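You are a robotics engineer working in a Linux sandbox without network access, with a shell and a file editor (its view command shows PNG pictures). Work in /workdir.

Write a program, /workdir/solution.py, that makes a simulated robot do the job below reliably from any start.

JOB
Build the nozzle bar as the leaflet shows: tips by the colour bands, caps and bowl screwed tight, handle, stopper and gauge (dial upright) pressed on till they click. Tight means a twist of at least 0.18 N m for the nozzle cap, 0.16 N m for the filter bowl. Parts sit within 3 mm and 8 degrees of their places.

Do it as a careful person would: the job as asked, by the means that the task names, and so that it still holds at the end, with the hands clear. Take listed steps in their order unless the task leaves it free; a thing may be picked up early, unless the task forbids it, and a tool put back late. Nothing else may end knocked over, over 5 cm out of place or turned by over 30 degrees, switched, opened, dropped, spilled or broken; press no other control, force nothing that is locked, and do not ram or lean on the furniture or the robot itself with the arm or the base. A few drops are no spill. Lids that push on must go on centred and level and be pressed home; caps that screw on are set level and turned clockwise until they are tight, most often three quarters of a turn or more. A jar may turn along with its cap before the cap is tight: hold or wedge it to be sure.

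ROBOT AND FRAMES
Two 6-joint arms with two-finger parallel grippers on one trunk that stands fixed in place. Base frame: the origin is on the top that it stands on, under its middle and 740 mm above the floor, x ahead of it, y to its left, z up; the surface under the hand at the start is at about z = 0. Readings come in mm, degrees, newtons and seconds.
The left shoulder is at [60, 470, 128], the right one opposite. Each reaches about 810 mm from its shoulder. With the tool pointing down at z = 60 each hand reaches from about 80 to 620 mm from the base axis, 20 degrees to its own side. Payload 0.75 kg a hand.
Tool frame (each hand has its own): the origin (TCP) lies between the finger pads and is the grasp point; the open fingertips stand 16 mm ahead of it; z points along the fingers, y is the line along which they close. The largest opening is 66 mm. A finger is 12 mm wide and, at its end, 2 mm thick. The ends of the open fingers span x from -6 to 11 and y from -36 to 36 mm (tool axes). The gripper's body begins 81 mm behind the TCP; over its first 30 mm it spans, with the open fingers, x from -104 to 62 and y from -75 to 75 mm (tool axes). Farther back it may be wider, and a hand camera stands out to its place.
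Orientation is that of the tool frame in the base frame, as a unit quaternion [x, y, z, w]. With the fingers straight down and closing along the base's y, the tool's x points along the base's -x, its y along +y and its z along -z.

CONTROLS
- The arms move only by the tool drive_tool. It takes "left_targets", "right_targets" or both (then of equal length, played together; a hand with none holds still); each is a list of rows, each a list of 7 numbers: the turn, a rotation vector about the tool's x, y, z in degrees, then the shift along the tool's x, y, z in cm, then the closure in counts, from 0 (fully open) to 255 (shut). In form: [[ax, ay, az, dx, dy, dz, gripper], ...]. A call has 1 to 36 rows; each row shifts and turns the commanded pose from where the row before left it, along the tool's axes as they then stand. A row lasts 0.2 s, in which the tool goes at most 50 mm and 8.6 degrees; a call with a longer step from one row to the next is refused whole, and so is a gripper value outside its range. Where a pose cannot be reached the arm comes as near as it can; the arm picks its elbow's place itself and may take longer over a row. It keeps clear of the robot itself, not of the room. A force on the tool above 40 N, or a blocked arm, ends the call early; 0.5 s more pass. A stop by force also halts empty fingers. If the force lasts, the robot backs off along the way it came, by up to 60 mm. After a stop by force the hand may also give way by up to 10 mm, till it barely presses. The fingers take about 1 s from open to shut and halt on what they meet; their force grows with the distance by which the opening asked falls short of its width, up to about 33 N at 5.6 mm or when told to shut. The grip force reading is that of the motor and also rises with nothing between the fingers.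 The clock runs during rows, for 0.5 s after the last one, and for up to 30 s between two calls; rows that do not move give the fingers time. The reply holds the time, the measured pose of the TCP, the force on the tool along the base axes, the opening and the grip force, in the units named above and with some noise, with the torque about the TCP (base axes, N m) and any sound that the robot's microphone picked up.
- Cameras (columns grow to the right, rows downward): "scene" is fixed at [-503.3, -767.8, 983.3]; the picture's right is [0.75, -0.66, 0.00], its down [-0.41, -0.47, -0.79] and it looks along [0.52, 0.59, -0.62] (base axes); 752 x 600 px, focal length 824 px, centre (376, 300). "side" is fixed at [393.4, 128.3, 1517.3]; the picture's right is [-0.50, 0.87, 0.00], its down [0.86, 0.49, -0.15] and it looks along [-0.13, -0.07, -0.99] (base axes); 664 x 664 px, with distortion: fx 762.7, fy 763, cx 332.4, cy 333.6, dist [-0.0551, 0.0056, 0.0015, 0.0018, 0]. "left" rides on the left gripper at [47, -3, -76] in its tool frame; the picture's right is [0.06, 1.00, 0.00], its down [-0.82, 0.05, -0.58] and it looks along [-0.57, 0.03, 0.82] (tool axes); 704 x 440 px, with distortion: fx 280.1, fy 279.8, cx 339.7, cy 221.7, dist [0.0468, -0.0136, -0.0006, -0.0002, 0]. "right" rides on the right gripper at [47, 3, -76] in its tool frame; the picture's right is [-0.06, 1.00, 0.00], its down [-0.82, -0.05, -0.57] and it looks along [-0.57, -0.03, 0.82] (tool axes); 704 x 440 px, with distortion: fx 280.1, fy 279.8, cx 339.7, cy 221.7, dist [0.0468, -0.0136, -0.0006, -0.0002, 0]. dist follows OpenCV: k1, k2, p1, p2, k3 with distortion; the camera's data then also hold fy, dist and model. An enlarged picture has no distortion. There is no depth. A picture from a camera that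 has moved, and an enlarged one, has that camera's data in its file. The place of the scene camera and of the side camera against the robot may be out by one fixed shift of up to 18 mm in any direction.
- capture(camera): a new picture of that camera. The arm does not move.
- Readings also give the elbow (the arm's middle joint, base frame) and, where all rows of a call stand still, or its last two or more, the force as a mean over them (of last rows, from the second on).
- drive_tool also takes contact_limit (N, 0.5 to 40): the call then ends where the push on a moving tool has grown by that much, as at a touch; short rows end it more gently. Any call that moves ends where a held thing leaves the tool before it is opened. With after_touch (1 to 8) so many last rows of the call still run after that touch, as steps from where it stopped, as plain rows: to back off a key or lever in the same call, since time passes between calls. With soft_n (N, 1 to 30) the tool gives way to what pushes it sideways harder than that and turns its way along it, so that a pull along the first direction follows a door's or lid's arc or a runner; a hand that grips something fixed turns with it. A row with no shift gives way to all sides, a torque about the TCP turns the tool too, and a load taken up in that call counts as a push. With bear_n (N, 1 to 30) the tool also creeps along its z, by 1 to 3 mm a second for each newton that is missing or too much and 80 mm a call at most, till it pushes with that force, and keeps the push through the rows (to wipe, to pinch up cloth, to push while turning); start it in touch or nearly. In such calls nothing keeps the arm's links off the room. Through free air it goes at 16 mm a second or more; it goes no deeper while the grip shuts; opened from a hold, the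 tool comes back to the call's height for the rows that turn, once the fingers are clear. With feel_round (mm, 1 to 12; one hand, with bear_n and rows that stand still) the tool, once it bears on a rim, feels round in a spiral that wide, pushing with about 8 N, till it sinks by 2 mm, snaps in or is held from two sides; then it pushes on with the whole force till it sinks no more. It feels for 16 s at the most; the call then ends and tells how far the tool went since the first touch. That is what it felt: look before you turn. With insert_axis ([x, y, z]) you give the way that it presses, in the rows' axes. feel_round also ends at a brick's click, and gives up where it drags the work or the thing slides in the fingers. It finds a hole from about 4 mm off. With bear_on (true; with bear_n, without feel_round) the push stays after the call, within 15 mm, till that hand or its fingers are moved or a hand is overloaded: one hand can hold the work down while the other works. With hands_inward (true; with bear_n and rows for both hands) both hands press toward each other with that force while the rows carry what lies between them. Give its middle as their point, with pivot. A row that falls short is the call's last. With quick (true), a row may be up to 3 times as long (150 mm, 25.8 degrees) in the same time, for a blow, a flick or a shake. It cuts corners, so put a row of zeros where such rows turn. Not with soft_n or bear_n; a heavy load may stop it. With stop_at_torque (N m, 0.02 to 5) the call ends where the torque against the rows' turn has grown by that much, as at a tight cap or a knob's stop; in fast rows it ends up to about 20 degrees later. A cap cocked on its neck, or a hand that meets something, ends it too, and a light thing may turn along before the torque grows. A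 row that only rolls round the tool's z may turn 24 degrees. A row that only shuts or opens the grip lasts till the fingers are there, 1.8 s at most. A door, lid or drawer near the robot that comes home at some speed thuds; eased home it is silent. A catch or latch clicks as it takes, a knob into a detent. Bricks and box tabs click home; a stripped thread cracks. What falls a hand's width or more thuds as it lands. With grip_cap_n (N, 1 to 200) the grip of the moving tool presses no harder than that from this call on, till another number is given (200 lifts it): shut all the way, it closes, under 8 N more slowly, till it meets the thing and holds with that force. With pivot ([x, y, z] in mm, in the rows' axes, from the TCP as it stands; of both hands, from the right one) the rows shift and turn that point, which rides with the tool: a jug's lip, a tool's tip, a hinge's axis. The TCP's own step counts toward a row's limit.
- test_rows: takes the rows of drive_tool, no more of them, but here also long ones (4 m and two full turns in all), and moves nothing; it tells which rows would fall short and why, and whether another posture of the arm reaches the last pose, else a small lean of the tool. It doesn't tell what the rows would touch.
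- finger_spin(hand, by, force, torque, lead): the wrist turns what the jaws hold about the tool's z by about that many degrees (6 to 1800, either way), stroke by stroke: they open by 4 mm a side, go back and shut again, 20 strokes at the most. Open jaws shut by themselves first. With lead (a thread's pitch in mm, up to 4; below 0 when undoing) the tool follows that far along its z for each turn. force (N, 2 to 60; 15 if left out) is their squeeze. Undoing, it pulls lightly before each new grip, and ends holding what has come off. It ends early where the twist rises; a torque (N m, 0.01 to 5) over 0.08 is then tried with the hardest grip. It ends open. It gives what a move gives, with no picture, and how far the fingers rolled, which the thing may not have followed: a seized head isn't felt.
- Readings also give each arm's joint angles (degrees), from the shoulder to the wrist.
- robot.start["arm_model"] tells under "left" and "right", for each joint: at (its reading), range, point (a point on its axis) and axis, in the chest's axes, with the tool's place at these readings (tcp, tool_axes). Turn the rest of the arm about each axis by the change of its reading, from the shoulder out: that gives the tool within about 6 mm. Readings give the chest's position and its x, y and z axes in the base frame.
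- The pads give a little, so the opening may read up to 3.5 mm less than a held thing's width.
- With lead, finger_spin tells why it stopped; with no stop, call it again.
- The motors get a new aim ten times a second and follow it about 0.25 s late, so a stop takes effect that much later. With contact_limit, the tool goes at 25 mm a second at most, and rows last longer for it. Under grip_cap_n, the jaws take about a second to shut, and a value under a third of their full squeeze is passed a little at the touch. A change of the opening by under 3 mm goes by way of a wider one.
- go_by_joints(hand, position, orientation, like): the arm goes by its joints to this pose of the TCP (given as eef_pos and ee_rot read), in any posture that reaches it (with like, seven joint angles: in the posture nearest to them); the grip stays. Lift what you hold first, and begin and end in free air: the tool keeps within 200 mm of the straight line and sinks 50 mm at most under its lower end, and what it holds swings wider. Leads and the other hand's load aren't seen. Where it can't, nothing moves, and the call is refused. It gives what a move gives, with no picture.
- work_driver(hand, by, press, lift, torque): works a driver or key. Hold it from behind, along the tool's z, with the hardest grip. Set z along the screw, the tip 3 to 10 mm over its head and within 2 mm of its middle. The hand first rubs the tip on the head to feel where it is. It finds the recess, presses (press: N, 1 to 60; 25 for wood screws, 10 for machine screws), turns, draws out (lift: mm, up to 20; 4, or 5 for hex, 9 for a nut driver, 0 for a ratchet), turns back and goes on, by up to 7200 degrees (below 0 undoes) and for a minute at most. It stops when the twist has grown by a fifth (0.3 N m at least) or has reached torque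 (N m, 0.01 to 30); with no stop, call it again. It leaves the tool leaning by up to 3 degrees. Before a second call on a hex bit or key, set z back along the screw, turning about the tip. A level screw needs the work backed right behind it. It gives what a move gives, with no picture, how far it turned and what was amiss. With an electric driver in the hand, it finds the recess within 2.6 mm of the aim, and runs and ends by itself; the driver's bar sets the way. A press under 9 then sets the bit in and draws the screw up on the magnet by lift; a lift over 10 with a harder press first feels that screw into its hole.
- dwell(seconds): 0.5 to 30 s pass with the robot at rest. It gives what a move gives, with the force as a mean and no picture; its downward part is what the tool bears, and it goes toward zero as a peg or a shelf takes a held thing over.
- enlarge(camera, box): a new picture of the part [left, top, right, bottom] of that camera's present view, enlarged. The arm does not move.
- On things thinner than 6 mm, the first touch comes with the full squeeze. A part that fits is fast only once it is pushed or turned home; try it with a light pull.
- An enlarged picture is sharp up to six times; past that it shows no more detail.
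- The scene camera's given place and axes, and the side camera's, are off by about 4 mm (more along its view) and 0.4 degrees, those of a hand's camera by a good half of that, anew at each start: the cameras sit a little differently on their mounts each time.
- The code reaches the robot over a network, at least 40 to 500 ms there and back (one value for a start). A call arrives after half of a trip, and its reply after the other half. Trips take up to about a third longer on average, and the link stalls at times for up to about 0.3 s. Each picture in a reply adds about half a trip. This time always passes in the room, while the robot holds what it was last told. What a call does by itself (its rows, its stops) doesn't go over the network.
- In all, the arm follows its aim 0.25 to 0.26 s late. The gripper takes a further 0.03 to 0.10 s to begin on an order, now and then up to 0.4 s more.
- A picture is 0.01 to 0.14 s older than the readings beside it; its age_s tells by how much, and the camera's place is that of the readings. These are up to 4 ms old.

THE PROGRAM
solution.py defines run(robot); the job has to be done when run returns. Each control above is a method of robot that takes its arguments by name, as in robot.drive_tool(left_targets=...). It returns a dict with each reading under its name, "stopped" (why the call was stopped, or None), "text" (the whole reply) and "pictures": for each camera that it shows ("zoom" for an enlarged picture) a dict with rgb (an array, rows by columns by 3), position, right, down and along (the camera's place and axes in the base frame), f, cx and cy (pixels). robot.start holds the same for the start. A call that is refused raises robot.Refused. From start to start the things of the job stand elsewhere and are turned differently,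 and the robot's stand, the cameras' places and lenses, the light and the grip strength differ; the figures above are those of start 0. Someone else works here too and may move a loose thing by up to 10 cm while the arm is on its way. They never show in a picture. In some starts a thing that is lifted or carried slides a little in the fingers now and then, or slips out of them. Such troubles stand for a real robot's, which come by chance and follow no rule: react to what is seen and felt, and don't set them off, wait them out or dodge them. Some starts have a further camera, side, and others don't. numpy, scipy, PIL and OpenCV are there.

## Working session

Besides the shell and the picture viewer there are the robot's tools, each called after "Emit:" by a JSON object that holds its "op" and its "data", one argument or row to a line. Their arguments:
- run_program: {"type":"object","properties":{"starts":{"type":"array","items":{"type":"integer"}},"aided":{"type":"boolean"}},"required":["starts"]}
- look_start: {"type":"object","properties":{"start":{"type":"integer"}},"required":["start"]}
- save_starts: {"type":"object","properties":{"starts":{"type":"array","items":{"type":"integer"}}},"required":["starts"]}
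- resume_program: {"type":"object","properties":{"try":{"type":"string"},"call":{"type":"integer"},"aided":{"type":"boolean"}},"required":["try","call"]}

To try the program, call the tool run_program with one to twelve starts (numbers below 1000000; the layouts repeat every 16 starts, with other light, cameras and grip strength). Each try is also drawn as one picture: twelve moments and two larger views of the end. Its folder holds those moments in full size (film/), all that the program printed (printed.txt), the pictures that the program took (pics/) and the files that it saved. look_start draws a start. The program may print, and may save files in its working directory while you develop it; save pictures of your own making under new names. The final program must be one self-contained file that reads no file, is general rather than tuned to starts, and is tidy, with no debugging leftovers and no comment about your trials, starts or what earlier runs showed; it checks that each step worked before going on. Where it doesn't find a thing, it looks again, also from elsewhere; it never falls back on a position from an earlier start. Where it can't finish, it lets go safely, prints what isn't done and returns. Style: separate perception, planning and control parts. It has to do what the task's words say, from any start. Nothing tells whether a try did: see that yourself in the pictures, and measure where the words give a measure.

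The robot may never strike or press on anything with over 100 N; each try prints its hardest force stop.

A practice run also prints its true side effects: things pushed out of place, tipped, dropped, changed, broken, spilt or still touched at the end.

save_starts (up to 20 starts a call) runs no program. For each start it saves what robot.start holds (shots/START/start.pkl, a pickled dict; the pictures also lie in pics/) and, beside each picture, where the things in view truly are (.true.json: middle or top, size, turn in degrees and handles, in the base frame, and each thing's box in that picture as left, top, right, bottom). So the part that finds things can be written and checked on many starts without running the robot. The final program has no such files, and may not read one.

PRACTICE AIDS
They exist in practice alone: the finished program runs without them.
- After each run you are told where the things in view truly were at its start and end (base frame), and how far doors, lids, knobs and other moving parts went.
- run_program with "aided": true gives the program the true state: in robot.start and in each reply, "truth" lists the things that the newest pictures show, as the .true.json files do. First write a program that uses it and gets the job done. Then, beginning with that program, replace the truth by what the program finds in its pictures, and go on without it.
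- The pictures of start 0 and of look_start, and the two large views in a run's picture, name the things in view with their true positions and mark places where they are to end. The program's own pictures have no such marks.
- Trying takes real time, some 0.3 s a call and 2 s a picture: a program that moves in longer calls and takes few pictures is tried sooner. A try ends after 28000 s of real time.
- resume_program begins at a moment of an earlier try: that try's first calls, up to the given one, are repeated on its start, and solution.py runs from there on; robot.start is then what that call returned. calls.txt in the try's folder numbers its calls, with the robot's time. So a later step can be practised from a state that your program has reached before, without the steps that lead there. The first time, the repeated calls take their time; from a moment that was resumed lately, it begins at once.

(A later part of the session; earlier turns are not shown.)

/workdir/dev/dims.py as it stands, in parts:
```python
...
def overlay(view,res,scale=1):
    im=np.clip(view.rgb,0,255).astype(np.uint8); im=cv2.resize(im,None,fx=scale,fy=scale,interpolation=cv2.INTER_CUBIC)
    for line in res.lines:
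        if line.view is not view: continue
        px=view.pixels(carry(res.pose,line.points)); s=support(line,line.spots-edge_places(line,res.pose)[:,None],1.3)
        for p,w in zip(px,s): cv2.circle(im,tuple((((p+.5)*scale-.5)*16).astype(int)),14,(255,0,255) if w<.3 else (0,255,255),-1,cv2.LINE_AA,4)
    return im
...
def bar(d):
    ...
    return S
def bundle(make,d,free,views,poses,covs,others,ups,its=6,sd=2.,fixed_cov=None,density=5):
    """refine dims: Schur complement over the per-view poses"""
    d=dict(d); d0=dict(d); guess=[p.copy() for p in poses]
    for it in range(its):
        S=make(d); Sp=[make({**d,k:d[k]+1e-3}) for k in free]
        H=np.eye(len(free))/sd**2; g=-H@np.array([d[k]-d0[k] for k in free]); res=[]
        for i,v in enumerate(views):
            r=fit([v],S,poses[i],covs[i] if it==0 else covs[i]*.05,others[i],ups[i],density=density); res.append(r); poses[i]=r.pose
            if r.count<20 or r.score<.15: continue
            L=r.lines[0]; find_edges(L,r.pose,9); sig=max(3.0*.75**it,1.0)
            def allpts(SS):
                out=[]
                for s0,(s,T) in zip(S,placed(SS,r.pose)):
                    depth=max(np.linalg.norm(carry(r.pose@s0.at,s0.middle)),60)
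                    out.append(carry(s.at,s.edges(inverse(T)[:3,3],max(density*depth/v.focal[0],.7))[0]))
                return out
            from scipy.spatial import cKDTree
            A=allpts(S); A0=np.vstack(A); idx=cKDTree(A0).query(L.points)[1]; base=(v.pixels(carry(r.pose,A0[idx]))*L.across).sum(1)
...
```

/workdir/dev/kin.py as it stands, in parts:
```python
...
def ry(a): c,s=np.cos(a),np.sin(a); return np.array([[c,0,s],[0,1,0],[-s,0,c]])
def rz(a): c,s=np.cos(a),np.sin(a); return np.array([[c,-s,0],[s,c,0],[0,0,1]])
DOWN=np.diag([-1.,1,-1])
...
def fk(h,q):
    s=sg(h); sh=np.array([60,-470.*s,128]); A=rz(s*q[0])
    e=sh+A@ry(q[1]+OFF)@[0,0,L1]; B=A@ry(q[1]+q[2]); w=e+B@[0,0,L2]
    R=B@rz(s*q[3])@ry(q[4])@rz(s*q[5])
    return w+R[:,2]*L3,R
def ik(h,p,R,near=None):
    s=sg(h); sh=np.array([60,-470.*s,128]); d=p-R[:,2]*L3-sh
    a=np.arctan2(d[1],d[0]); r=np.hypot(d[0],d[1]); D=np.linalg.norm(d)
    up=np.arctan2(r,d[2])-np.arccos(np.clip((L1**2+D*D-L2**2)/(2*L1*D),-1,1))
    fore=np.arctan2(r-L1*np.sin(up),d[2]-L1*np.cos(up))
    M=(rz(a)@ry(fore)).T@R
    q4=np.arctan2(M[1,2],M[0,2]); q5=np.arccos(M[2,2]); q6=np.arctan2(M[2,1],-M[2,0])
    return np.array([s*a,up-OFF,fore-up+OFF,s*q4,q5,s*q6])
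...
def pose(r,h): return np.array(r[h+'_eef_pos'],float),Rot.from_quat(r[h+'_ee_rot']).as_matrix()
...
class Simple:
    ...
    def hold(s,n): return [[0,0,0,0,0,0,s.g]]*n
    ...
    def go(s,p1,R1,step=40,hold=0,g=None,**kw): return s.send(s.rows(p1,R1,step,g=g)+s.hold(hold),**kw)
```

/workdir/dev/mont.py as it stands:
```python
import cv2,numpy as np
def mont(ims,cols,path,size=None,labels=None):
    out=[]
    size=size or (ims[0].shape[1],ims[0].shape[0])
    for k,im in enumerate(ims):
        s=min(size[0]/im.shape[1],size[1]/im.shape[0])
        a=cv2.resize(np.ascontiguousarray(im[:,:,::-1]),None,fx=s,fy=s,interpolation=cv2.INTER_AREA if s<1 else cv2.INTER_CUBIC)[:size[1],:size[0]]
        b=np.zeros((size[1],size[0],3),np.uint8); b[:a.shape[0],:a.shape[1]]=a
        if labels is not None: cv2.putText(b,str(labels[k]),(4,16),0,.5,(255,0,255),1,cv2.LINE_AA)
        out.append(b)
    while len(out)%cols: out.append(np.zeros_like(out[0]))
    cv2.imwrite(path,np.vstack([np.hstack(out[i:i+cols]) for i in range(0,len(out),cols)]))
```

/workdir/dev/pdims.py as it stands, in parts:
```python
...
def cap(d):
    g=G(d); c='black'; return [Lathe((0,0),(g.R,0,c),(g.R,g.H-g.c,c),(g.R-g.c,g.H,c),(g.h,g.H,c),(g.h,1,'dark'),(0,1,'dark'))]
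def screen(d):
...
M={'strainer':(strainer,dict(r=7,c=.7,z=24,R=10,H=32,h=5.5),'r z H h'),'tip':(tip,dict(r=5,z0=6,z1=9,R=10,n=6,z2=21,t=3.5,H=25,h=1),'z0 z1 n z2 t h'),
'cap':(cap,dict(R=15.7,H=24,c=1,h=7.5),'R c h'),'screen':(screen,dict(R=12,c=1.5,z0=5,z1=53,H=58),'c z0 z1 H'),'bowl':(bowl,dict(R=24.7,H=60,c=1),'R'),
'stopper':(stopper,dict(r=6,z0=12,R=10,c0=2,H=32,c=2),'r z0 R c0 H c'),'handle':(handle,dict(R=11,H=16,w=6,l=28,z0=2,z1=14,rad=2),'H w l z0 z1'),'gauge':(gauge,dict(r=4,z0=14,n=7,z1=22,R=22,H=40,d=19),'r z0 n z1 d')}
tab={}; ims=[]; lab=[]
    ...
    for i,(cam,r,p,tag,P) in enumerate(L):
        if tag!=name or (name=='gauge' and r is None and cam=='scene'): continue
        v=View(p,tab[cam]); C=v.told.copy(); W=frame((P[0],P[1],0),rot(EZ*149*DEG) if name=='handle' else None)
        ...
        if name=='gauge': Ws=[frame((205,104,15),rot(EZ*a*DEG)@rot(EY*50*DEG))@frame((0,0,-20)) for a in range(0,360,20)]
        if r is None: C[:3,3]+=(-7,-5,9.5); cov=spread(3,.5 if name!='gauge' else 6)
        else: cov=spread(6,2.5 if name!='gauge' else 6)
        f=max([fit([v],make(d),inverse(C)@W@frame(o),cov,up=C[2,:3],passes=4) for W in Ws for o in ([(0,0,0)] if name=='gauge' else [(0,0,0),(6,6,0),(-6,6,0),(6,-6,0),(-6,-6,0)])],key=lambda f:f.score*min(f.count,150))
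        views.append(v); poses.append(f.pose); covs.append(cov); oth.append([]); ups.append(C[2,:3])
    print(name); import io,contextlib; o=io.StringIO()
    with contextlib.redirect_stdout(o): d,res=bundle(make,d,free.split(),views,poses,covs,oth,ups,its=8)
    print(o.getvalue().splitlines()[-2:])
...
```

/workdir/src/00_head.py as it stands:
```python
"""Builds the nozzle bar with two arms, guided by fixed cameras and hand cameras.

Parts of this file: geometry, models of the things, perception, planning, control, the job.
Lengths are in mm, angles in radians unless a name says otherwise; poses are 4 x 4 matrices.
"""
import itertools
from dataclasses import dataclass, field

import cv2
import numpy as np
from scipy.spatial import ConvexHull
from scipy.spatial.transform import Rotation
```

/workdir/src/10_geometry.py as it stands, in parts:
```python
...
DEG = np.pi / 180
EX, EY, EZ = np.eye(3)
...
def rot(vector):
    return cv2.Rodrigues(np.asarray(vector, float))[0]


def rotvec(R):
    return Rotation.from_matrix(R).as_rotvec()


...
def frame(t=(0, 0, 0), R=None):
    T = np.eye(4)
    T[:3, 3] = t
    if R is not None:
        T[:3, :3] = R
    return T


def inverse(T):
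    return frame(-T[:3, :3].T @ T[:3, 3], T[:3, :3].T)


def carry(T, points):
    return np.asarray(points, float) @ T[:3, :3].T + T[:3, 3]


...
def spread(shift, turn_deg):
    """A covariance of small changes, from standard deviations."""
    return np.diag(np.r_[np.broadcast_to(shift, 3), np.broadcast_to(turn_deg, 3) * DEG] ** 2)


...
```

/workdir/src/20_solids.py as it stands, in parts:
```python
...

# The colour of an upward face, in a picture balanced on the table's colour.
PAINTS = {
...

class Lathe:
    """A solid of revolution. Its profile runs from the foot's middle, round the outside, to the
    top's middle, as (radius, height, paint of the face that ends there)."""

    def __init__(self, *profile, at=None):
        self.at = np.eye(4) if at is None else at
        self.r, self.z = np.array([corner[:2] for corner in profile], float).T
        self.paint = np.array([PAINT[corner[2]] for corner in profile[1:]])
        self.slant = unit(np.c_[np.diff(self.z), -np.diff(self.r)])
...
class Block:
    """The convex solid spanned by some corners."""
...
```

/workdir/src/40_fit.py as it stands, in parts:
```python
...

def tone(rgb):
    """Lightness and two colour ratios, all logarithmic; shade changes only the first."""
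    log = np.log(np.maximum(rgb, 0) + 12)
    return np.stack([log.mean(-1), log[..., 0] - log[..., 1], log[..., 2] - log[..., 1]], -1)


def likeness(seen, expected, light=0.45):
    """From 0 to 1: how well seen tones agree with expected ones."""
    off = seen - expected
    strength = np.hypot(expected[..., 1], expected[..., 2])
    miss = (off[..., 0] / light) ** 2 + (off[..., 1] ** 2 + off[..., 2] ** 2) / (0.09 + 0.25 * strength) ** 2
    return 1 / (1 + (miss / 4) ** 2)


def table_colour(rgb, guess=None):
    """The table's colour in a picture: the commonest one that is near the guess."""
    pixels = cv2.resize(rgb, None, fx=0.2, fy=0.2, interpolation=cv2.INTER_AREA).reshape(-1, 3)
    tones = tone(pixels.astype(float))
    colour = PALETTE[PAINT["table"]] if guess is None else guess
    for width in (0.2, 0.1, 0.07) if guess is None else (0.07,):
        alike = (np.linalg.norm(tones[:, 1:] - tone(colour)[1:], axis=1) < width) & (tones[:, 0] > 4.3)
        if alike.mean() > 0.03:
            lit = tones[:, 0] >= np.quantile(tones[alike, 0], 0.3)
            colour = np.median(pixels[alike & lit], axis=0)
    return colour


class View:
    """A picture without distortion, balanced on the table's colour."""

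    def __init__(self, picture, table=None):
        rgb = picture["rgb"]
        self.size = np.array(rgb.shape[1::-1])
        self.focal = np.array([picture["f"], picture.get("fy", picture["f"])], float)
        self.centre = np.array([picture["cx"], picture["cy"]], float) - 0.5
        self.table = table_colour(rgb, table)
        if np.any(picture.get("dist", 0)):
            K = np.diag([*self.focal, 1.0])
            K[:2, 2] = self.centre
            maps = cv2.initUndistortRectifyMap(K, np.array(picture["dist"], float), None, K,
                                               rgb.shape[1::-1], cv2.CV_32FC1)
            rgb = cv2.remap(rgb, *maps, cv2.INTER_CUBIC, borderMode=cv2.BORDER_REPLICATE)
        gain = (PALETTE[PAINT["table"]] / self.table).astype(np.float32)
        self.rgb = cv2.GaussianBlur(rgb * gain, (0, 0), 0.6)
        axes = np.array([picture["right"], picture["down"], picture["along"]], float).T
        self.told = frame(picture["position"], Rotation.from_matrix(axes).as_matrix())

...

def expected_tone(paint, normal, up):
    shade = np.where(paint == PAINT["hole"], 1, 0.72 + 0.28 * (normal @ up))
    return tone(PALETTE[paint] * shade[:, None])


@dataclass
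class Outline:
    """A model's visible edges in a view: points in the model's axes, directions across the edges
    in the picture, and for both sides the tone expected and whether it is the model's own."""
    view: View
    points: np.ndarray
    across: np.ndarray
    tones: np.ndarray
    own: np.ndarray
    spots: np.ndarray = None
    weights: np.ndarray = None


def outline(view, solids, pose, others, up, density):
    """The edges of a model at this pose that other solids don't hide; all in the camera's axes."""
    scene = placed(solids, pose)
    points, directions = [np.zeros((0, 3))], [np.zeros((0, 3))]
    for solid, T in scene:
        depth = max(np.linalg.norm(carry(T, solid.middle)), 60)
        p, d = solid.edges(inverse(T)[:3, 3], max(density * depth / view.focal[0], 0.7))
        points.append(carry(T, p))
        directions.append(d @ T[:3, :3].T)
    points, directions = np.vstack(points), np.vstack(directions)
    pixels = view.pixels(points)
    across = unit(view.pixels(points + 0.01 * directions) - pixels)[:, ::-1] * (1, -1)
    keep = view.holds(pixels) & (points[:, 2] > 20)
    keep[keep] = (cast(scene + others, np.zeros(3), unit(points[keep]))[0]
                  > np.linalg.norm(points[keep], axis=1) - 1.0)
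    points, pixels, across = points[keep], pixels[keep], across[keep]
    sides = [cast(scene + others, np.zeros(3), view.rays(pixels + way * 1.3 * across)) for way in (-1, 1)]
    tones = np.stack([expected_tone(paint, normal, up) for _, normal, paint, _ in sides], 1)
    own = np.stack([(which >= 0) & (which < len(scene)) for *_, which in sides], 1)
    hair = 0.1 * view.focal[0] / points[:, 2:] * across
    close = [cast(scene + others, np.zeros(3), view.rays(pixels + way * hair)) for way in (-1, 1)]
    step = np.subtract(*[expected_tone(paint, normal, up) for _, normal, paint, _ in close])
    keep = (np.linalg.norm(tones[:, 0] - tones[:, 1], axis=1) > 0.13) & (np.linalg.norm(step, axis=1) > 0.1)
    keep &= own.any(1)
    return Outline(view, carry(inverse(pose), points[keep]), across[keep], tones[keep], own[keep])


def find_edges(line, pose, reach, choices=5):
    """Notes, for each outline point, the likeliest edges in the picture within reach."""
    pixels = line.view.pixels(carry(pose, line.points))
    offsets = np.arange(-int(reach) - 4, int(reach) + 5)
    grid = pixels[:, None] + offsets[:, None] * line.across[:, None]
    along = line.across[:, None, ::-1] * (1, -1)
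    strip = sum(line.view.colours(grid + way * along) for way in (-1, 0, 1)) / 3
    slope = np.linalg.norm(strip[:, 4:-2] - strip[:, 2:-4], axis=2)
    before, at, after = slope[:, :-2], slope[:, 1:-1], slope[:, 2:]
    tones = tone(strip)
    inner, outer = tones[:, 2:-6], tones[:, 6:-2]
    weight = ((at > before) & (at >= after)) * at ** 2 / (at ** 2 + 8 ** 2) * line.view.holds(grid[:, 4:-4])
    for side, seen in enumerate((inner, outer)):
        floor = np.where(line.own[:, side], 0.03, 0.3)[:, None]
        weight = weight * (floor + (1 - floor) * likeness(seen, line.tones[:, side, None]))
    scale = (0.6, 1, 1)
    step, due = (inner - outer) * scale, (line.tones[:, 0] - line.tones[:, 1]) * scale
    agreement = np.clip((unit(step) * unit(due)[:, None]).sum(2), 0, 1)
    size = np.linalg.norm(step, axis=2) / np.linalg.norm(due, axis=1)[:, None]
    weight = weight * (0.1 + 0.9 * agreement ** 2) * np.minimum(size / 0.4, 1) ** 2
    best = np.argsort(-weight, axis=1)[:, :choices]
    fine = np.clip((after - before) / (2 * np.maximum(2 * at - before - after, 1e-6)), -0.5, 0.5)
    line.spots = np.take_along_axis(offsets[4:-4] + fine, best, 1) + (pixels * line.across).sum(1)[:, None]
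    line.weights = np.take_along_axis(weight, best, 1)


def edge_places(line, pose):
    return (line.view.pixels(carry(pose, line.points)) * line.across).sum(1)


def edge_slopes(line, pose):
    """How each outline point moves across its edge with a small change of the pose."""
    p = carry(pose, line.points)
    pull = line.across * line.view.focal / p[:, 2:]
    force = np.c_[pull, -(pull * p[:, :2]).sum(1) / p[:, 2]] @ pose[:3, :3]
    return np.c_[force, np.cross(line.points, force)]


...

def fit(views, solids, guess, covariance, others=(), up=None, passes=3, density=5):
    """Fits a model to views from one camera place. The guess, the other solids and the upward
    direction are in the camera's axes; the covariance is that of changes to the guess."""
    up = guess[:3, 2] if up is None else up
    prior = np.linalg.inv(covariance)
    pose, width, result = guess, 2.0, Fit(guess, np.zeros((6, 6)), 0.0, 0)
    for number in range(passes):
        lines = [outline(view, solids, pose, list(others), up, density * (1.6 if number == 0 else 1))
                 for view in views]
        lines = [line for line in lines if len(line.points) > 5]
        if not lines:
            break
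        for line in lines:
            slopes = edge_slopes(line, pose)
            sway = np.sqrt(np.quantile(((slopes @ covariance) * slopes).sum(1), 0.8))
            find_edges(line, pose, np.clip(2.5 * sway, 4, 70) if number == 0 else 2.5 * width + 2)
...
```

```bash
cd /workdir; python3 - <<'E'
import re
s=open('src/20_solids.py').read()
a=s.index('# The colour of an upward face'); b=s.index('class Lathe')
s=s[:a]+'''# The colours of a face that looks up and of an upright one, in a picture balanced on the table.
PAINTS = {
    "table": ((135, 180, 140), (135, 180, 140)), "grey": ((154, 162, 161), (112, 124, 115)),
    "steel": ((185, 195, 188), (110, 120, 108)), "hole": ((50, 50, 54), (30, 32, 33)),
    "blue": ((48, 100, 180), (12, 72, 138)), "yellow": ((230, 192, 55), (190, 152, 6)),
    "red": ((228, 58, 45), (140, 35, 15)), "green": ((50, 168, 75), (5, 92, 28)),
    "black": ((48, 49, 48), (16, 26, 18)), "dark": ((8, 16, 9), (3, 9, 4)),
    "white": ((250, 252, 242), (185, 195, 175)), "orange": ((250, 130, 45), (190, 100, 15)),
    "brass": ((160, 125, 10), (110, 95, 6)), "mesh": ((110, 130, 112), (68, 95, 70)),
    "glass": ((132, 162, 178), (105, 138, 138)), "finger": ((36, 42, 32), (26, 32, 22)),
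    "pocket": ((160, 155, 140), (125, 120, 105)),
}
PAINT = {name: number for number, name in enumerate(PAINTS)}
PALETTE = np.array(list(PAINTS.values()), float)
TABLE_COLOUR = PALETTE[PAINT["table"], 0]


'''+s[b:]
open('src/20_solids.py','w').write(s)
s=open('src/40_fit.py').read()
a=s.index('def tone(rgb)'); b=s.index('class View')
s=s[:a]+'''def tone(rgb):
    """Logarithmic lightness and two colour shares; shade changes mainly the first."""
    red, green, blue = rgb[..., 0], rgb[..., 1], rgb[..., 2]
    top = np.maximum(np.maximum(red, green), np.maximum(blue, 0))
    light = np.log(0.5 * top + np.maximum(red + green + blue, 0) / 6 + 15)
    return np.stack([light, (red - green) / (top + 35), (blue - green) / (top + 35)], -1)


def likeness(seen, expected, light=0.45):
    """From 0 to 1: how well seen tones agree with expected ones."""
    off = seen - expected
    width = 0.07 + 0.13 * np.hypot(expected[..., 1], expected[..., 2]) + 0.08 * (expected[..., 0] < 4.3)
    miss = (off[..., 0] / light) ** 2 + (off[..., 1] ** 2 + off[..., 2] ** 2) / width ** 2
    return 1 / (1 + (miss / 4) ** 2)


def table_colour(rgb, guess=None):
    """The table's colour in a picture: the commonest one that is near the guess."""
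    pixels = cv2.resize(rgb, None, fx=0.2, fy=0.2, interpolation=cv2.INTER_AREA).reshape(-1, 3)
    tones = tone(pixels.astype(float))
    colour = TABLE_COLOUR if guess is None else guess
    for width in (0.15, 0.08, 0.05) if guess is None else (0.05,):
        alike = (np.linalg.norm(tones[:, 1:] - tone(colour)[1:], axis=1) < width) & (tones[:, 0] > 4.4)
        if alike.mean() > 0.03:
            lit = tones[:, 0] >= np.quantile(tones[alike, 0], 0.3)
            colour = np.median(pixels[alike & lit], axis=0)
    return colour


'''+s[b:]
s=s.replace('PALETTE[PAINT["table"]] / self.table','TABLE_COLOUR / self.table')
a=s.index('def expected_tone'); b=s.index('@dataclass\nclass Outline')
s=s[:a]+'''def expected_tone(paint, normal, up):
    lit = np.clip(normal @ up, -0.3, 1)[:, None]
    return tone(PALETTE[paint, 0] * lit + PALETTE[paint, 1] * (1 - lit))


'''+s[b:]
s=s.replace('''    own: np.ndarray
    spots''','''    own: np.ndarray
    grain: float
    spots''').replace('''whether it is the model's own."""''','''whether it is the model's own.
    Distances across the edges count in grains: so many pixels as the model may be out by."""''')
s=s.replace("def outline(view, solids, pose, others, up, density):","def outline(view, solids, pose, others, up, density, slack):")
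s=s.replace("    return Outline(view, carry(inverse(pose), points[keep]), across[keep], tones[keep], own[keep])",
"""    grain = max(1.0, slack * view.focal[0] / np.median(points[:, 2])) if len(points) else 1.0
    return Outline(view, carry(inverse(pose), points[keep]), across[keep], tones[keep], own[keep], grain)""")
s=s.replace("offsets = np.arange(-int(reach) - 4, int(reach) + 5)","steps = int(reach * line.grain) + 4\n    offsets = np.arange(-steps, steps + 1)")
s=s.replace("""    line.spots = np.take_along_axis(offsets[4:-4] + fine, best, 1) + (pixels * line.across).sum(1)[:, None]
""","""    line.spots = np.take_along_axis(offsets[4:-4] + fine, best, 1) / line.grain + edge_places(line, pose)[:, None]
""")
s=s.replace("* line.across).sum(1)\n\n\ndef edge_slopes","* line.across).sum(1) / line.grain\n\n\ndef edge_slopes")
s=s.replace("pull = line.across * line.view.focal / p[:, 2:]","pull = line.across * line.view.focal / p[:, 2:] / line.grain")
s=s.replace("passes=3, density=5):","passes=3, density=5, slack=0.2):").replace("density * (1.6 if number == 0 else 1))","density * (1.6 if number == 0 else 1), slack)")
s=s.replace("> 0.13) &","> 0.12) &")
open('src/40_fit.py','w').write(s)
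s=open('dev/dims.py').read()
s=s.replace("find_edges(L,r.pose,9)","L.grain=1.; find_edges(L,r.pose,9)").replace("def bundle(make,d,free,views,poses,covs,others,ups,its=6,sd=2.,fixed_cov=None,density=5):","def bundle(make,d,free,views,poses,covs,others,ups,its=6,sd=2.,slack=.2,density=5):").replace("ups[i],density=density)","ups[i],density=density,slack=slack)")
open('dev/dims.py','w').write(s)
s=open('dev/pdims.py').read()
s=re.sub(r"PAINTS\['dark'\].*\n","",s)
s=s.replace("C[:3,3]+=(-7,-5,9.5); cov","C[:3,3]+=(-7,-5,9.5) if cam=='side' else (-8.3,-9.7,9.7); cov")
s=s.replace("[(0,0,0)] if name=='gauge' else [(0,0,0),(6,6,0),(-6,6,0),(6,-6,0),(-6,-6,0)]","[(0,0,0)] if name=='gauge' else [(a,b,0) for a in (-12,-6,0,6,12) for b in (-12,-6,0,6,12)]")
s=s.replace("covs,oth,ups,its=8)","covs,oth,ups,its=8,slack=.5 if name in('cap','bowl') else .2)").replace("up=C[2,:3],passes=4)","up=C[2,:3],passes=3,slack=.5)")
s=s.replace("if tag!=name or (name=='gauge' and r is None and cam=='scene')","if tag!=name or name=='gauge'").replace("    print(name);","    if not views: continue\n    print(name);")
s=s.replace("w=6,l=28,z0=2,z1=14","w=5.6,l=27.5,z0=0,z1=15.9").replace("'cap':(cap,dict(R=15.7,H=24,c=1,h=7.5),'R c h')","'cap':(cap,dict(R=15.7,H=24,c=1,h=7.5),'c h')").replace("g.h,1,'dark'),(0,1,'dark')","g.h,20,'dark'),(0,20,'dark')")
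open('dev/pdims.py','w').write(s)
E
cd dev; time python3 pdims.py; python3 -c "
import pickle
from mont import *
L=pickle.load(open('../runs/006_start9/log.pkl','rb'))
k=[1,5,6,7]
for i in range(10): print(L[i][4],L[i][1]['right_opening'],L[i][1]['right_grasp_force'])
mont([(255*(L[i][2]['rgb']/255)**.55).astype(np.uint8) for i in k],2,'../pics/b.png',labels=k)
"
```

```text
strainer
['7 score 0.458 step 0.01', 'r=6.90(0.08), z=24.77(0.33), H=32.93(0.38), h=5.52(0.04)']
tip
['7 score 0.593 step 0.02', 'z0=6.10(0.30), z1=8.90(0.25), n=6.29(0.03), z2=21.47(0.20), t=4.09(0.04), h=1.15(0.05)']
cap
['7 score 0.580 step 0.02', 'c=1.40(0.04), h=7.27(0.03)']
screen
['7 score 0.438 step 0.01', 'c=0.90(0.71), z0=5.15(0.71), z1=52.02(0.72), H=57.24(1.36)']
bowl
['7 score 0.485 step 0.00', 'R=24.80(0.06)']
stopper
['7 score 0.622 step 0.13', 'r=4.65(0.37), z0=11.66(1.47), R=9.48(0.06), c0=1.66(1.47), H=30.33(1.47), c=3.67(1.47)']
handle
['7 score 0.546 step 0.00', 'H=15.80(0.21), w=5.52(0.04), l=26.67(0.07), z0=-0.27(0.21), z1=15.67(0.20)']
0 66.1 0.1
0 66.1 0.1
100 40.0 0.1
100 40.0 0.1
180 19.0 0.0
180 19.0 0.0
255 0.0 19.3
255 0.0 19.3
0 66.1 0.1
0 66.1 0.1
real	0m27.112s
user	0m45.709s
sys	0m0.263s
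```

View /workdir/pics/a.png

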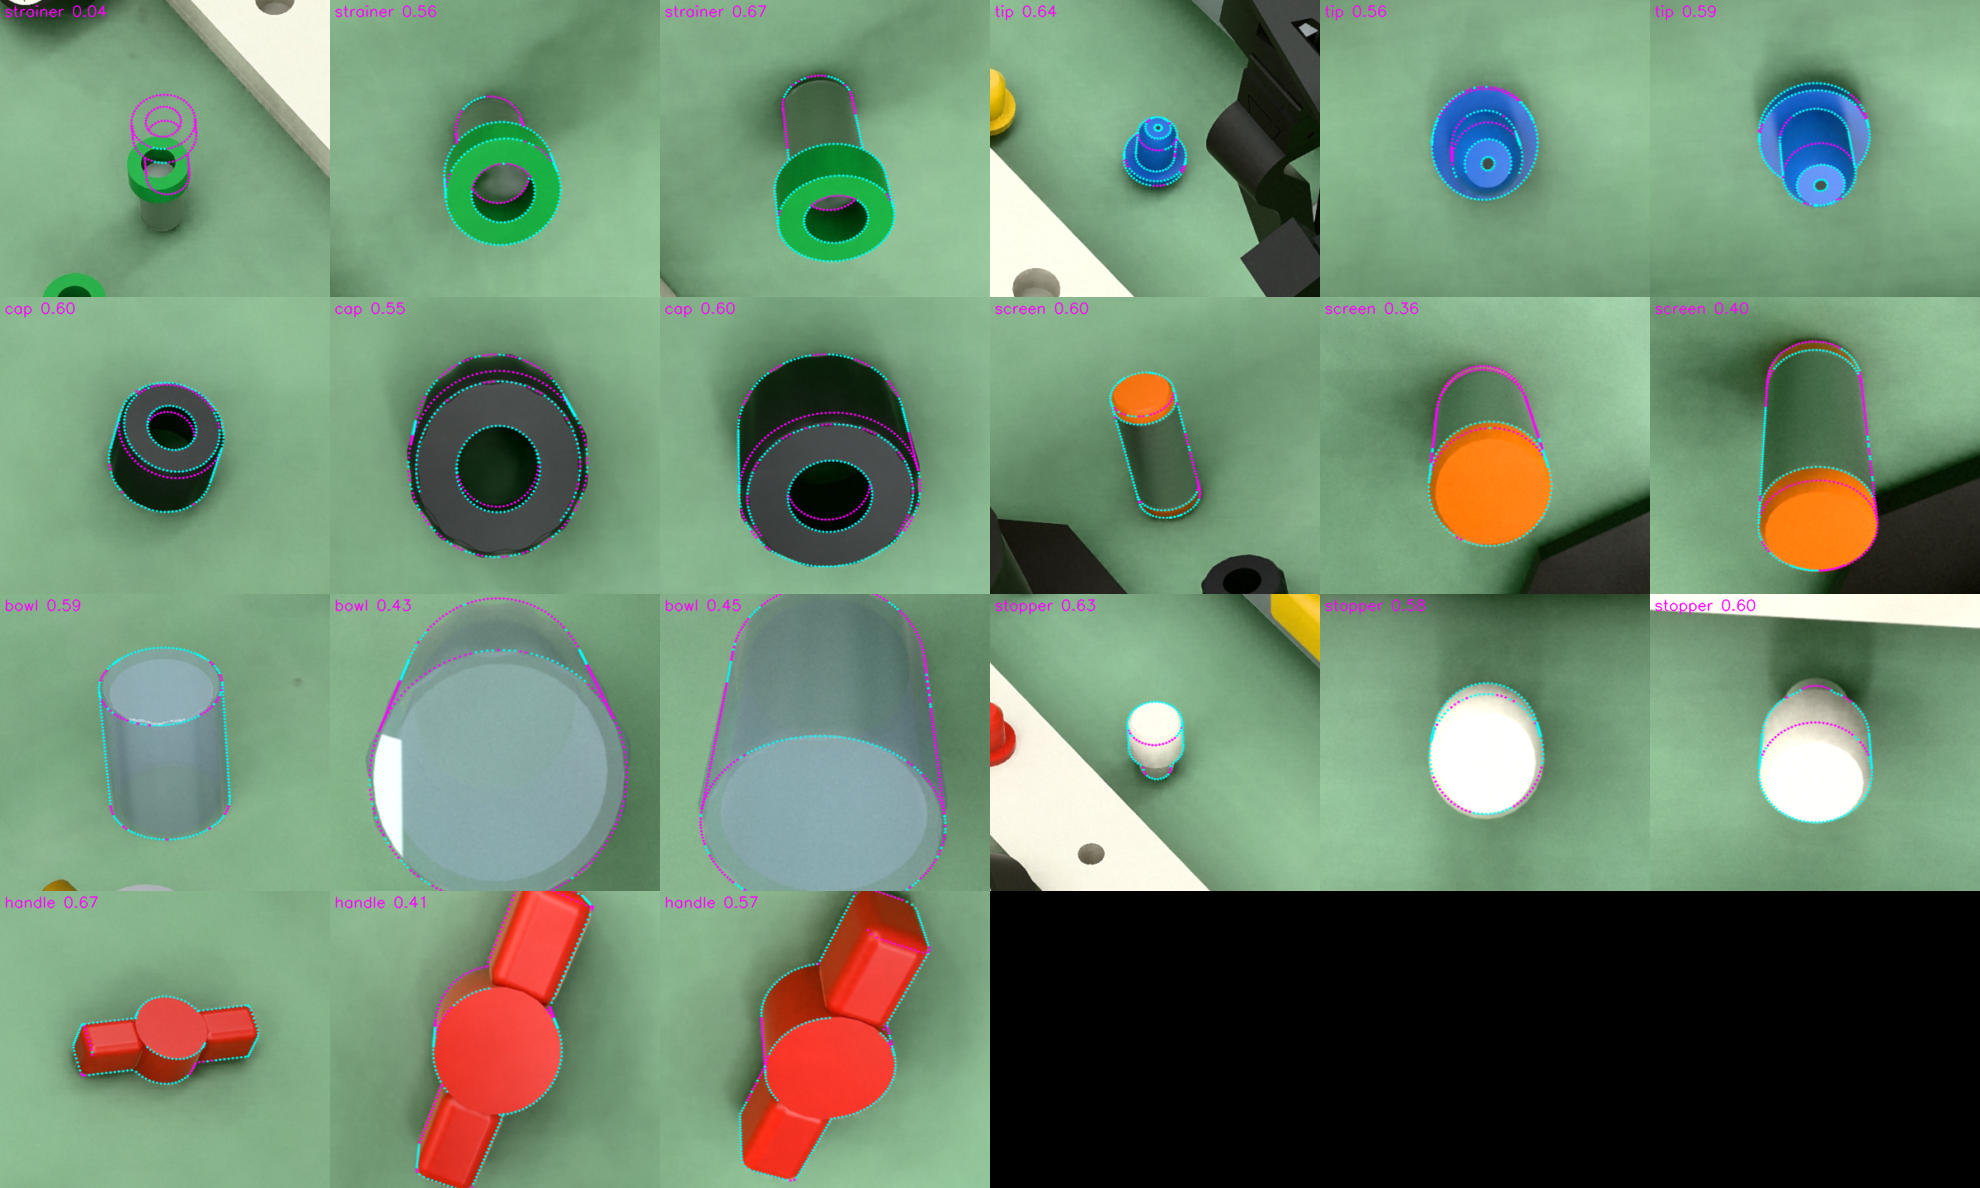

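View /workdir/pics/b.png

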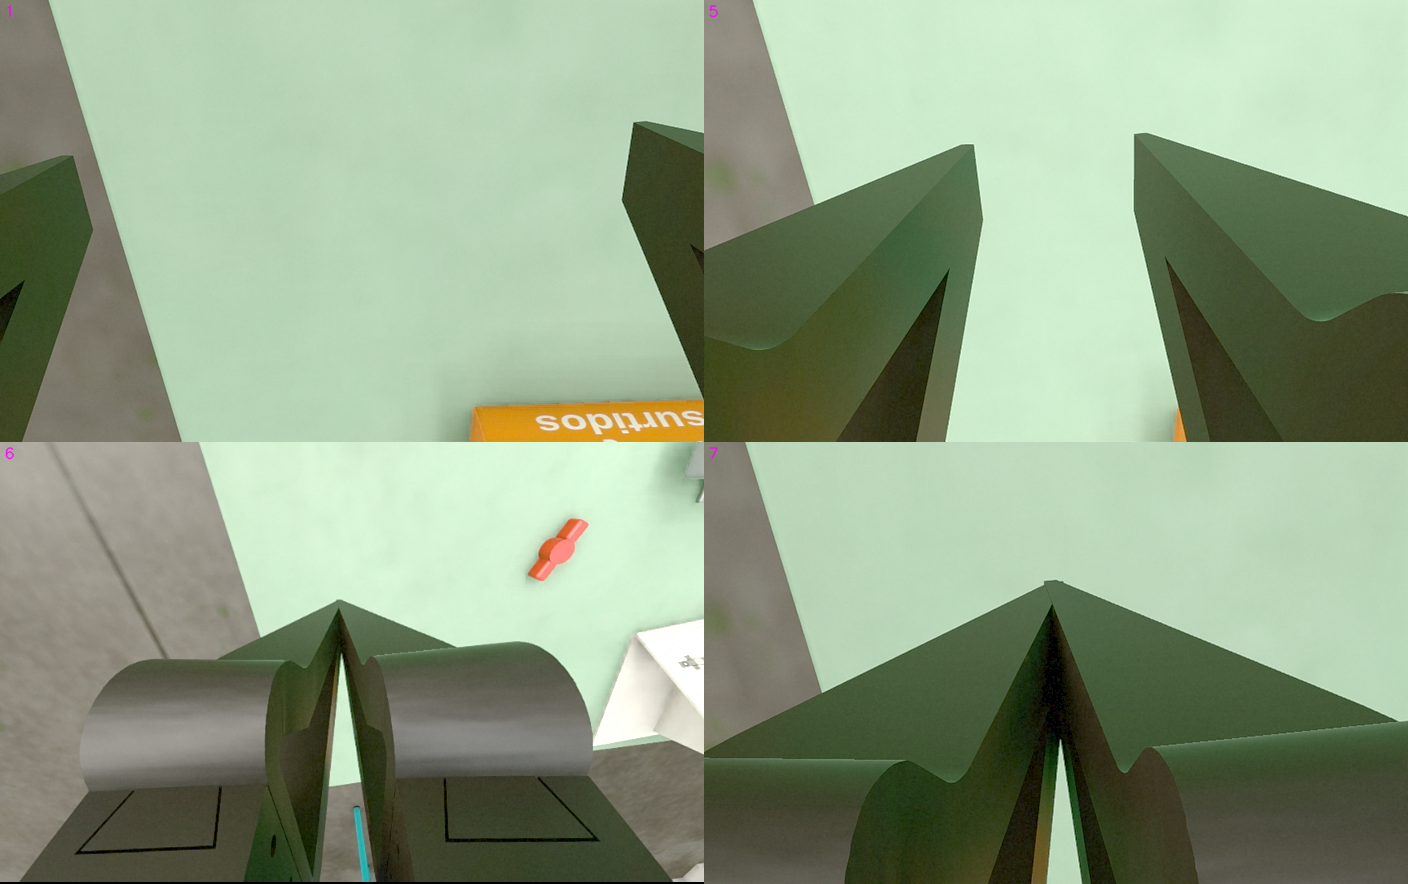

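```bash
cd /workdir/dev; sed -i 's/        S=make(d); Sp=\[make({\*\*d,k:d\[k\]+1e-3}) for k in free\]/        per=make.__code__.co_argcount==2\n        if not per: S=make(d); Sp=[make({**d,k:d[k]+1e-3}) for k in free]/; s/^            r=fit(\[v\],S,poses\[i\]/            if per: S=make(d,i); Sp=[make({**d,k:d[k]+1e-3},i) for k in free]\n            r=fit([v],S,poses[i]/' dims.py
cat > fdims.py <<'E'
from dims import *
from kin import pose
L=pickle.load(open('/workdir/runs/006_start9/log.pkl','rb'))
def fingers(d,op):
    g=type('g',(),d); z=-25
    return [Block([(x,s*(op/2+y),zz) for x,y,zz in [(11,g.y0,16),(11,g.y0+g.t,16),(g.xf,g.y0,16),(g.xf,g.y0+g.t,16),(g.xn,g.yi,z),(g.xn,g.yo,z),(g.xb,g.yi,z),(g.xb,g.yo,z)]],'finger') for s in (-1,1)]
d=dict(y0=-.5,t=1.4,xf=1.2,xn=11,yi=2,yo=26,xb=-18)
views=[];poses=[];covs=[];ops=[];oth=[];ups=[];hs=[]
for cam,r,p,tag,g in L:
    if tag=='fingerzoom' and g<255:
        v=View(p); T=frame(*pose(r,cam)); G=inverse(v.told)@T; op=66*(1-g/255)
        f=fit([v],fingers(d,op),G,spread(2,.25),up=-G[:3,2]); views.append(v); poses.append(f.pose); covs.append(spread(3,.15)); ops.append(op); oth.append([]); ups.append(-G[:3,2]); hs.append(cam)
d,res=bundle(lambda d,i:fingers(d,ops[i]),d,list(d),views,poses,covs,oth,ups,its=9,sd=3)
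for h,o,r in zip(hs,ops,res): print(h,o,inverse(r.pose)[:3,3],r.score)
mont([overlay(views[i],res[i]) for i in (0,1,2,5)],2,'/workdir/pics/a.png',size=(560,350))
E
python3 fdims.py
cat > armerr.py <<'E'
from dims import *
from kin import *
d,poses=pickle.load(open('/workdir/dev/bar.pkl','rb')); L=pickle.load(open('/workdir/runs/005_start9/log.pkl','rb'))
B=frame((370.9,95.2,0),rot(EZ*.35*DEG))
for (cam,r,p),P in zip(L,poses):
    if r is None or 'dist' not in p: continue
    v=View(p); T=frame(*pose(r,cam)); M=inverse(T)@v.told; Tt=B@inverse(P)@inverse(M)
    q=ik(cam,T[:3,3],T[:3,:3]); qt=ik(cam,Tt[:3,3],Tt[:3,:3])
    print(cam,T[:3,3].round(),np.degrees(q).round(),'dp',(Tt-T)[:3,3].round(1),'dR',np.degrees(rotvec(Tt[:3,:3]@T[:3,:3].T)).round(1),'dq',np.degrees(qt-q))
E
python3 armerr.py
```

```text
0 score 0.285 step 5.88
1 score 0.547 step 2.58
2 score 0.614 step 0.41
3 score 0.621 step 0.40
4 score 0.625 step 0.19
5 score 0.627 step 0.18
6 score 0.628 step 0.15
7 score 0.631 step 0.43
8 score 0.633 step 0.50
y0=-0.37(0.05), t=1.89(0.16), xf=1.03(0.08), xn=13.26(0.18), yi=3.85(0.13), yo=35.64(0.62), xb=-14.24(0.26)
right 66.0 [ 48.28   2.36 -75.62] 0.5459165701761649
right 40.117647058823536 [ 47.95   2.53 -75.67] 0.5894326224076032
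right 19.41176470588235 [ 48.59   2.4  -75.89] 0.5826356093516393
right 66.0 [ 48.03   2.44 -75.77] 0.5603210296468318
left 66.0 [ 46.36  -5.43 -72.56] 0.7425773736305857
left 40.117647058823536 [ 46.31  -5.54 -72.27] 0.7107560473750242
left 19.41176470588235 [ 46.64  -5.45 -72.79] 0.5979104735191938
left 66.0 [ 46.32  -5.44 -72.59] 0.7365414789212307
right [ 371. -118.  192.] [49. 22. 66. -1. 91. 49.] dp [ 2.6 -7.8  4.7] dR [ 1.   4.3 -3.3] dq [-2.52  0.8  -2.09  3.85  3.43  1.02]
right [ 371. -117.  136.] [49. 23. 75. -1. 81. 49.] dp [ 3.1 -7.5  4.8] dR [ 0.9  4.3 -4.1] dq [-2.54  0.7  -1.96  3.87  3.46  1.09]
right [ 366. -122.  126.] [49. 23. 78. -1. 80.  0.] dp [ 2.  -5.9  5.6] dR [ 0.2  3.3 -4.4] dq [-1.85  0.62 -2.    2.75  3.42  2.16]
right [374. -52. 187.] [ 53.  38.  41.  -1. 102.  53.] dp [ 3.8 -9.6  4.7] dR [ 0.5  4.4 -2.7] dq [-2.45  1.38 -3.29  3.97  4.21  1.1 ]
right [377. -49. 124.] [53. 38. 53. -1. 90. 53.] dp [ 3.7 -9.1  4.7] dR [ 0.6  4.5 -3.5] dq [-2.43  0.81 -2.23  3.95  3.69  1.16]
right [367. -51. 122.] [54. 36. 57. -1. 89.  5.] dp [ 3.7 -8.4  4.4] dR [ 0.6  4.3 -3.7] dq [-2.39  0.69 -1.95  3.88  3.37  1.19]
right [371.  -9. 160.] [ 56.  52.  19.  -1. 109.  33.] dp [  4.4 -10.6   4.5] dR [ 0.2  4.2 -2.1] dq [-2.29  3.47 -7.61  3.89  6.35  1.26]
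right [371.  -9.  95.] [56. 48. 41. -1. 93. 34.] dp [ 4.6 -9.6  4.7] dR [ 0.4  4.6 -3.4] dq [-2.41  1.1  -2.87  4.04  4.04  1.2 ]
right [363. -13.  94.] [ 57.  45.  46.  -1.  90. -15.] dp [ 4.3 -9.   4. ] dR [ 0.6  4.5 -3.6] dq [-2.41  0.6  -1.76  4.11  3.17  1.21]
right [354.  16. 130.] [ 59.  57.  15.  -1. 108.   9.] dp [  5.2 -10.8   4.4] dR [ 0.1  4.5 -2.2] dq [-2.38  1.65 -3.93  4.12  4.59  1.21]
right [355.  16.  65.] [59. 53. 37. -1. 92.  9.] dp [ 4.9 -9.7  4.8] dR [ 0.2  4.7 -3.4] dq [-2.41  1.14 -2.97  4.17  4.15  1.2 ]
right [350.   8.  66.] [ 59.  48.  45.  -1.  88. -40.] dp [ 4.1 -8.9  4.2] dR [ 0.4  4.5 -3.8] dq [-2.31  0.42 -1.51  4.06  3.07  1.31]
left [371. 327. 193.] [ 25.  -3. 101.  -0.  82.  25.] dp [ 2.7 -3.2 -2.4] dR [-1.8  0.1 -0.4] dq [-0.69  0.32  0.11  1.73 -1.1  -1.3 ]
left [373. 326. 139.] [ 25.  -1. 108.  -0.  72.  25.] dp [ 2.3 -3.7 -1. ] dR [-1.3 -0.1 -0.1] dq [-0.27  0.29 -0.13  1.23 -0.83 -0.77]
left [365. 331. 132.] [ 25.  -1. 110.  -0.  71. -24.] dp [-1.3 -6.2 -0.3] dR [-0.4 -0.2  0.2] dq [ 0.84  0.08 -0.04  0.36 -0.37  0.92]
left [373. 263. 188.] [34.  4. 93. -0. 84. 34.] dp [ 1.8 -3.6 -1. ] dR [-1.5  0.  -0.3] dq [-0.37  0.16  0.    1.29 -0.95 -0.85]
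left [376. 262. 139.] [ 34.   6. 100.  -0.  74.  34.] dp [ 2.1 -3.5 -1.1] dR [-1.5 -0.  -0.2] dq [-0.4   0.17 -0.    1.33 -1.06 -0.93]
left [366. 262. 132.] [ 34.   5. 102.  -0.  73. -15.] dp [-0.8 -5.  -0.9] dR [-1.6  0.2 -0.1] dq [-0.05 -0.01  0.21  1.48 -0.92 -0.61]
left [372. 203. 188.] [41. 10. 84. -0. 85. 41.] dp [ 2.2 -3.5 -0.7] dR [-1.5  0.2 -0.3] dq [-0.44  0.27 -0.23  1.26 -0.8  -0.88]
left [375. 201. 139.] [41. 12. 91. -0. 76. 41.] dp [ 2.5 -3.5 -0.5] dR [-1.5  0.2 -0.2] dq [-0.46  0.3  -0.31  1.31 -0.76 -0.93]
left [366. 201. 131.] [42. 12. 93. -1. 76. -7.] dp [-0.5 -4.3 -0.9] dR [-1.8  0.4 -0.2] dq [-0.3  -0.06  0.25  1.71 -1.07 -0.95]
left [374. 133. 189.] [47. 21. 69. -1. 91. 47.] dp [ 2.2 -2.9 -0.6] dR [-1.4  0.3 -0.4] dq [-0.44  0.19 -0.19  1.14 -0.79 -0.85]
left [375. 130. 138.] [47. 22. 77. -1. 81. 47.] dp [ 2.5 -3.4 -0.2] dR [-1.4  0.3 -0.3] dq [-0.46  0.29 -0.41  1.23 -0.68 -0.91]
left [367. 131. 128.] [48. 22. 79. -1. 80. -1.] dp [-0.5 -4.6 -0.5] dR [-1.5  0.5 -0.2] dq [-0.18  0.05  0.    1.4  -0.89 -0.62]
```

View /workdir/pics/a.png

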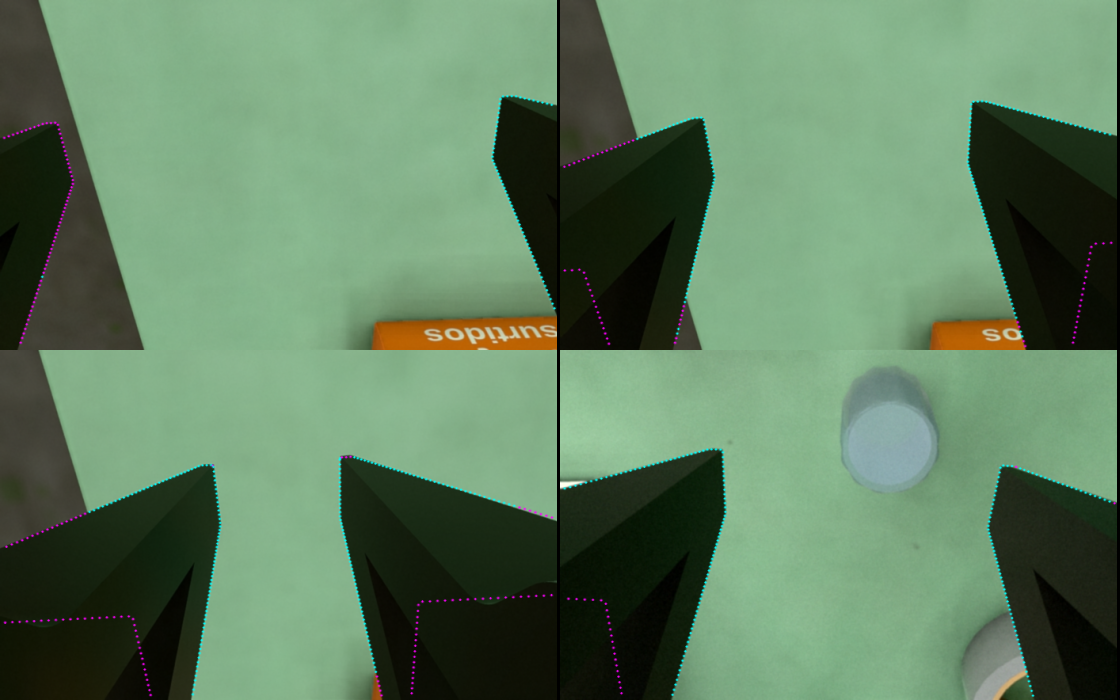

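```bash
cd /workdir; cat > solution.py <<'E'
import sys,pickle; sys.path.insert(0,'/workdir/dev')
from kin import *
def run(robot):
    log=[]; pics=[]; rng=np.random.default_rng(1)
    A={h:Simple(robot,h) for h in ('left','right')}
    A['right'].go([330,-130,230],DOWN)
    for yaw in (0,90):
        A['right'].go([330,-130,230],rz(np.radians(yaw))@DOWN)
        for x in (300,380):
            r=A['left'].go([x,130,275],rz(-np.pi/2)@ry(np.radians(-50))@DOWN,hold=2)
            pics.append((r,robot.capture(camera='left')['pictures']['left'],robot.enlarge(camera='left',box=[190,60,490,300])['pictures']['zoom']))
    for start in ({'right':[350,-150,150],'left':[370,100,170]},{'right':[250,-280,120],'left':[400,400,130]}):
        for h in ('right','left'): A[h].go([A[h].p[0],A[h].p[1],220],DOWN); A[h].go(start[h],DOWN)
        q0={h:ik(h,A[h].p,A[h].R) for h in A}; q=dict(q0)
        for k in range(70):
            rows={}; n=int(rng.choice([1,2,4]))
            for h in A:
                d=np.radians(rng.normal(size=6)*rng.choice([0.15,.5,1.2])*[1,1,1.5,1.5,1.5,2])*(rng.random(6)<.8)
                q[h]=q[h]+d-.15*(q[h]-q0[h])*(np.abs(d)>0)
                rows[h+'_targets']=A[h].rows(*fk(h,q[h]),n=n)+A[h].hold(2)
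            try: r=robot.drive_tool(**rows)
            except robot.Refused as e: print(e); return
            log.append(({h:q[h].copy() for h in A},r,n))
            if k%10==0: log.append(({h:q[h].copy() for h in A},robot.dwell(seconds=2),0))
        pickle.dump((log,pics),open('log.pkl','wb'))
E
```

```text
(no output)
```

Emit:
{"op": "run_program", "data": {
  "starts": [7]
}}

```text
start 7: the program ran to its end; ended at 300 s after 177 calls; force stops 0; side effects: none; picture: runs/007_start7/film.png
truly, at the start (base frame, mm): strainer middle [162.0, 319.0, 16.0], turned 11.0 degrees; strainer middle [307.0, 129.0, 16.0], turned -140.0 degrees; strainer middle [325.0, 65.0, 16.0], turned 140.0 degrees; strainer middle [434.0, 220.0, 16.0], turned -175.0 degrees; blue nozzle tip middle [165.0, 253.0, 13.0], turned 67.0 degrees; blue nozzle tip middle [245.0, -35.0, 25.0], turned -90.0 degrees; yellow nozzle tip middle [152.0, 208.0, 13.0], turned -180.0 degrees; yellow nozzle tip middle [165.0, -6.0, 13.0], turned -65.0 degrees; filter screen middle [205.0, 448.0, 29.0], turned 65.0 degrees; nozzle cap middle [290.0, 434.0, 12.0], turned -172.0 degrees; nozzle cap middle [386.0, 531.0, 12.0], turned 127.0 degrees; nozzle cap middle [176.0, -202.0, 12.0], turned -46.0 degrees; nozzle cap middle [318.0, -348.0, 12.0], turned 133.0 degrees; filter bowl middle [318.0, 361.0, 30.0], turned 30.0 degrees; valve handle middle [454.0, -287.0, 8.0], turned 167.0 degrees; pressure gauge middle [132.0, 125.0, 20.0], turned 88.0 degrees
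truly, at the end (base frame, mm): strainer middle [162.0, 319.0, 16.0], turned 11.0 degrees; strainer middle [307.0, 129.0, 16.0], turned -140.0 degrees; strainer middle [325.0, 65.0, 16.0], turned 140.0 degrees; strainer middle [434.0, 220.0, 16.0], turned -175.0 degrees; blue nozzle tip middle [165.0, 253.0, 13.0], turned 67.0 degrees; blue nozzle tip middle [245.0, -35.0, 25.0], turned -90.0 degrees; yellow nozzle tip middle [152.0, 208.0, 13.0], turned -180.0 degrees; yellow nozzle tip middle [165.0, -6.0, 13.0], turned -65.0 degrees; filter screen middle [205.0, 448.0, 29.0], turned 65.0 degrees; nozzle cap middle [290.0, 434.0, 12.0], turned -172.0 degrees; nozzle cap middle [386.0, 531.0, 12.0], turned 127.0 degrees; nozzle cap middle [176.0, -202.0, 12.0], turned -46.0 degrees; nozzle cap middle [318.0, -348.0, 12.0], turned 133.0 degrees; filter bowl middle [318.0, 361.0, 30.0], turned 30.0 degrees; valve handle middle [454.0, -287.0, 8.0], turned 167.0 degrees; pressure gauge middle [132.0, 125.0, 20.0], turned 88.0 degrees
```

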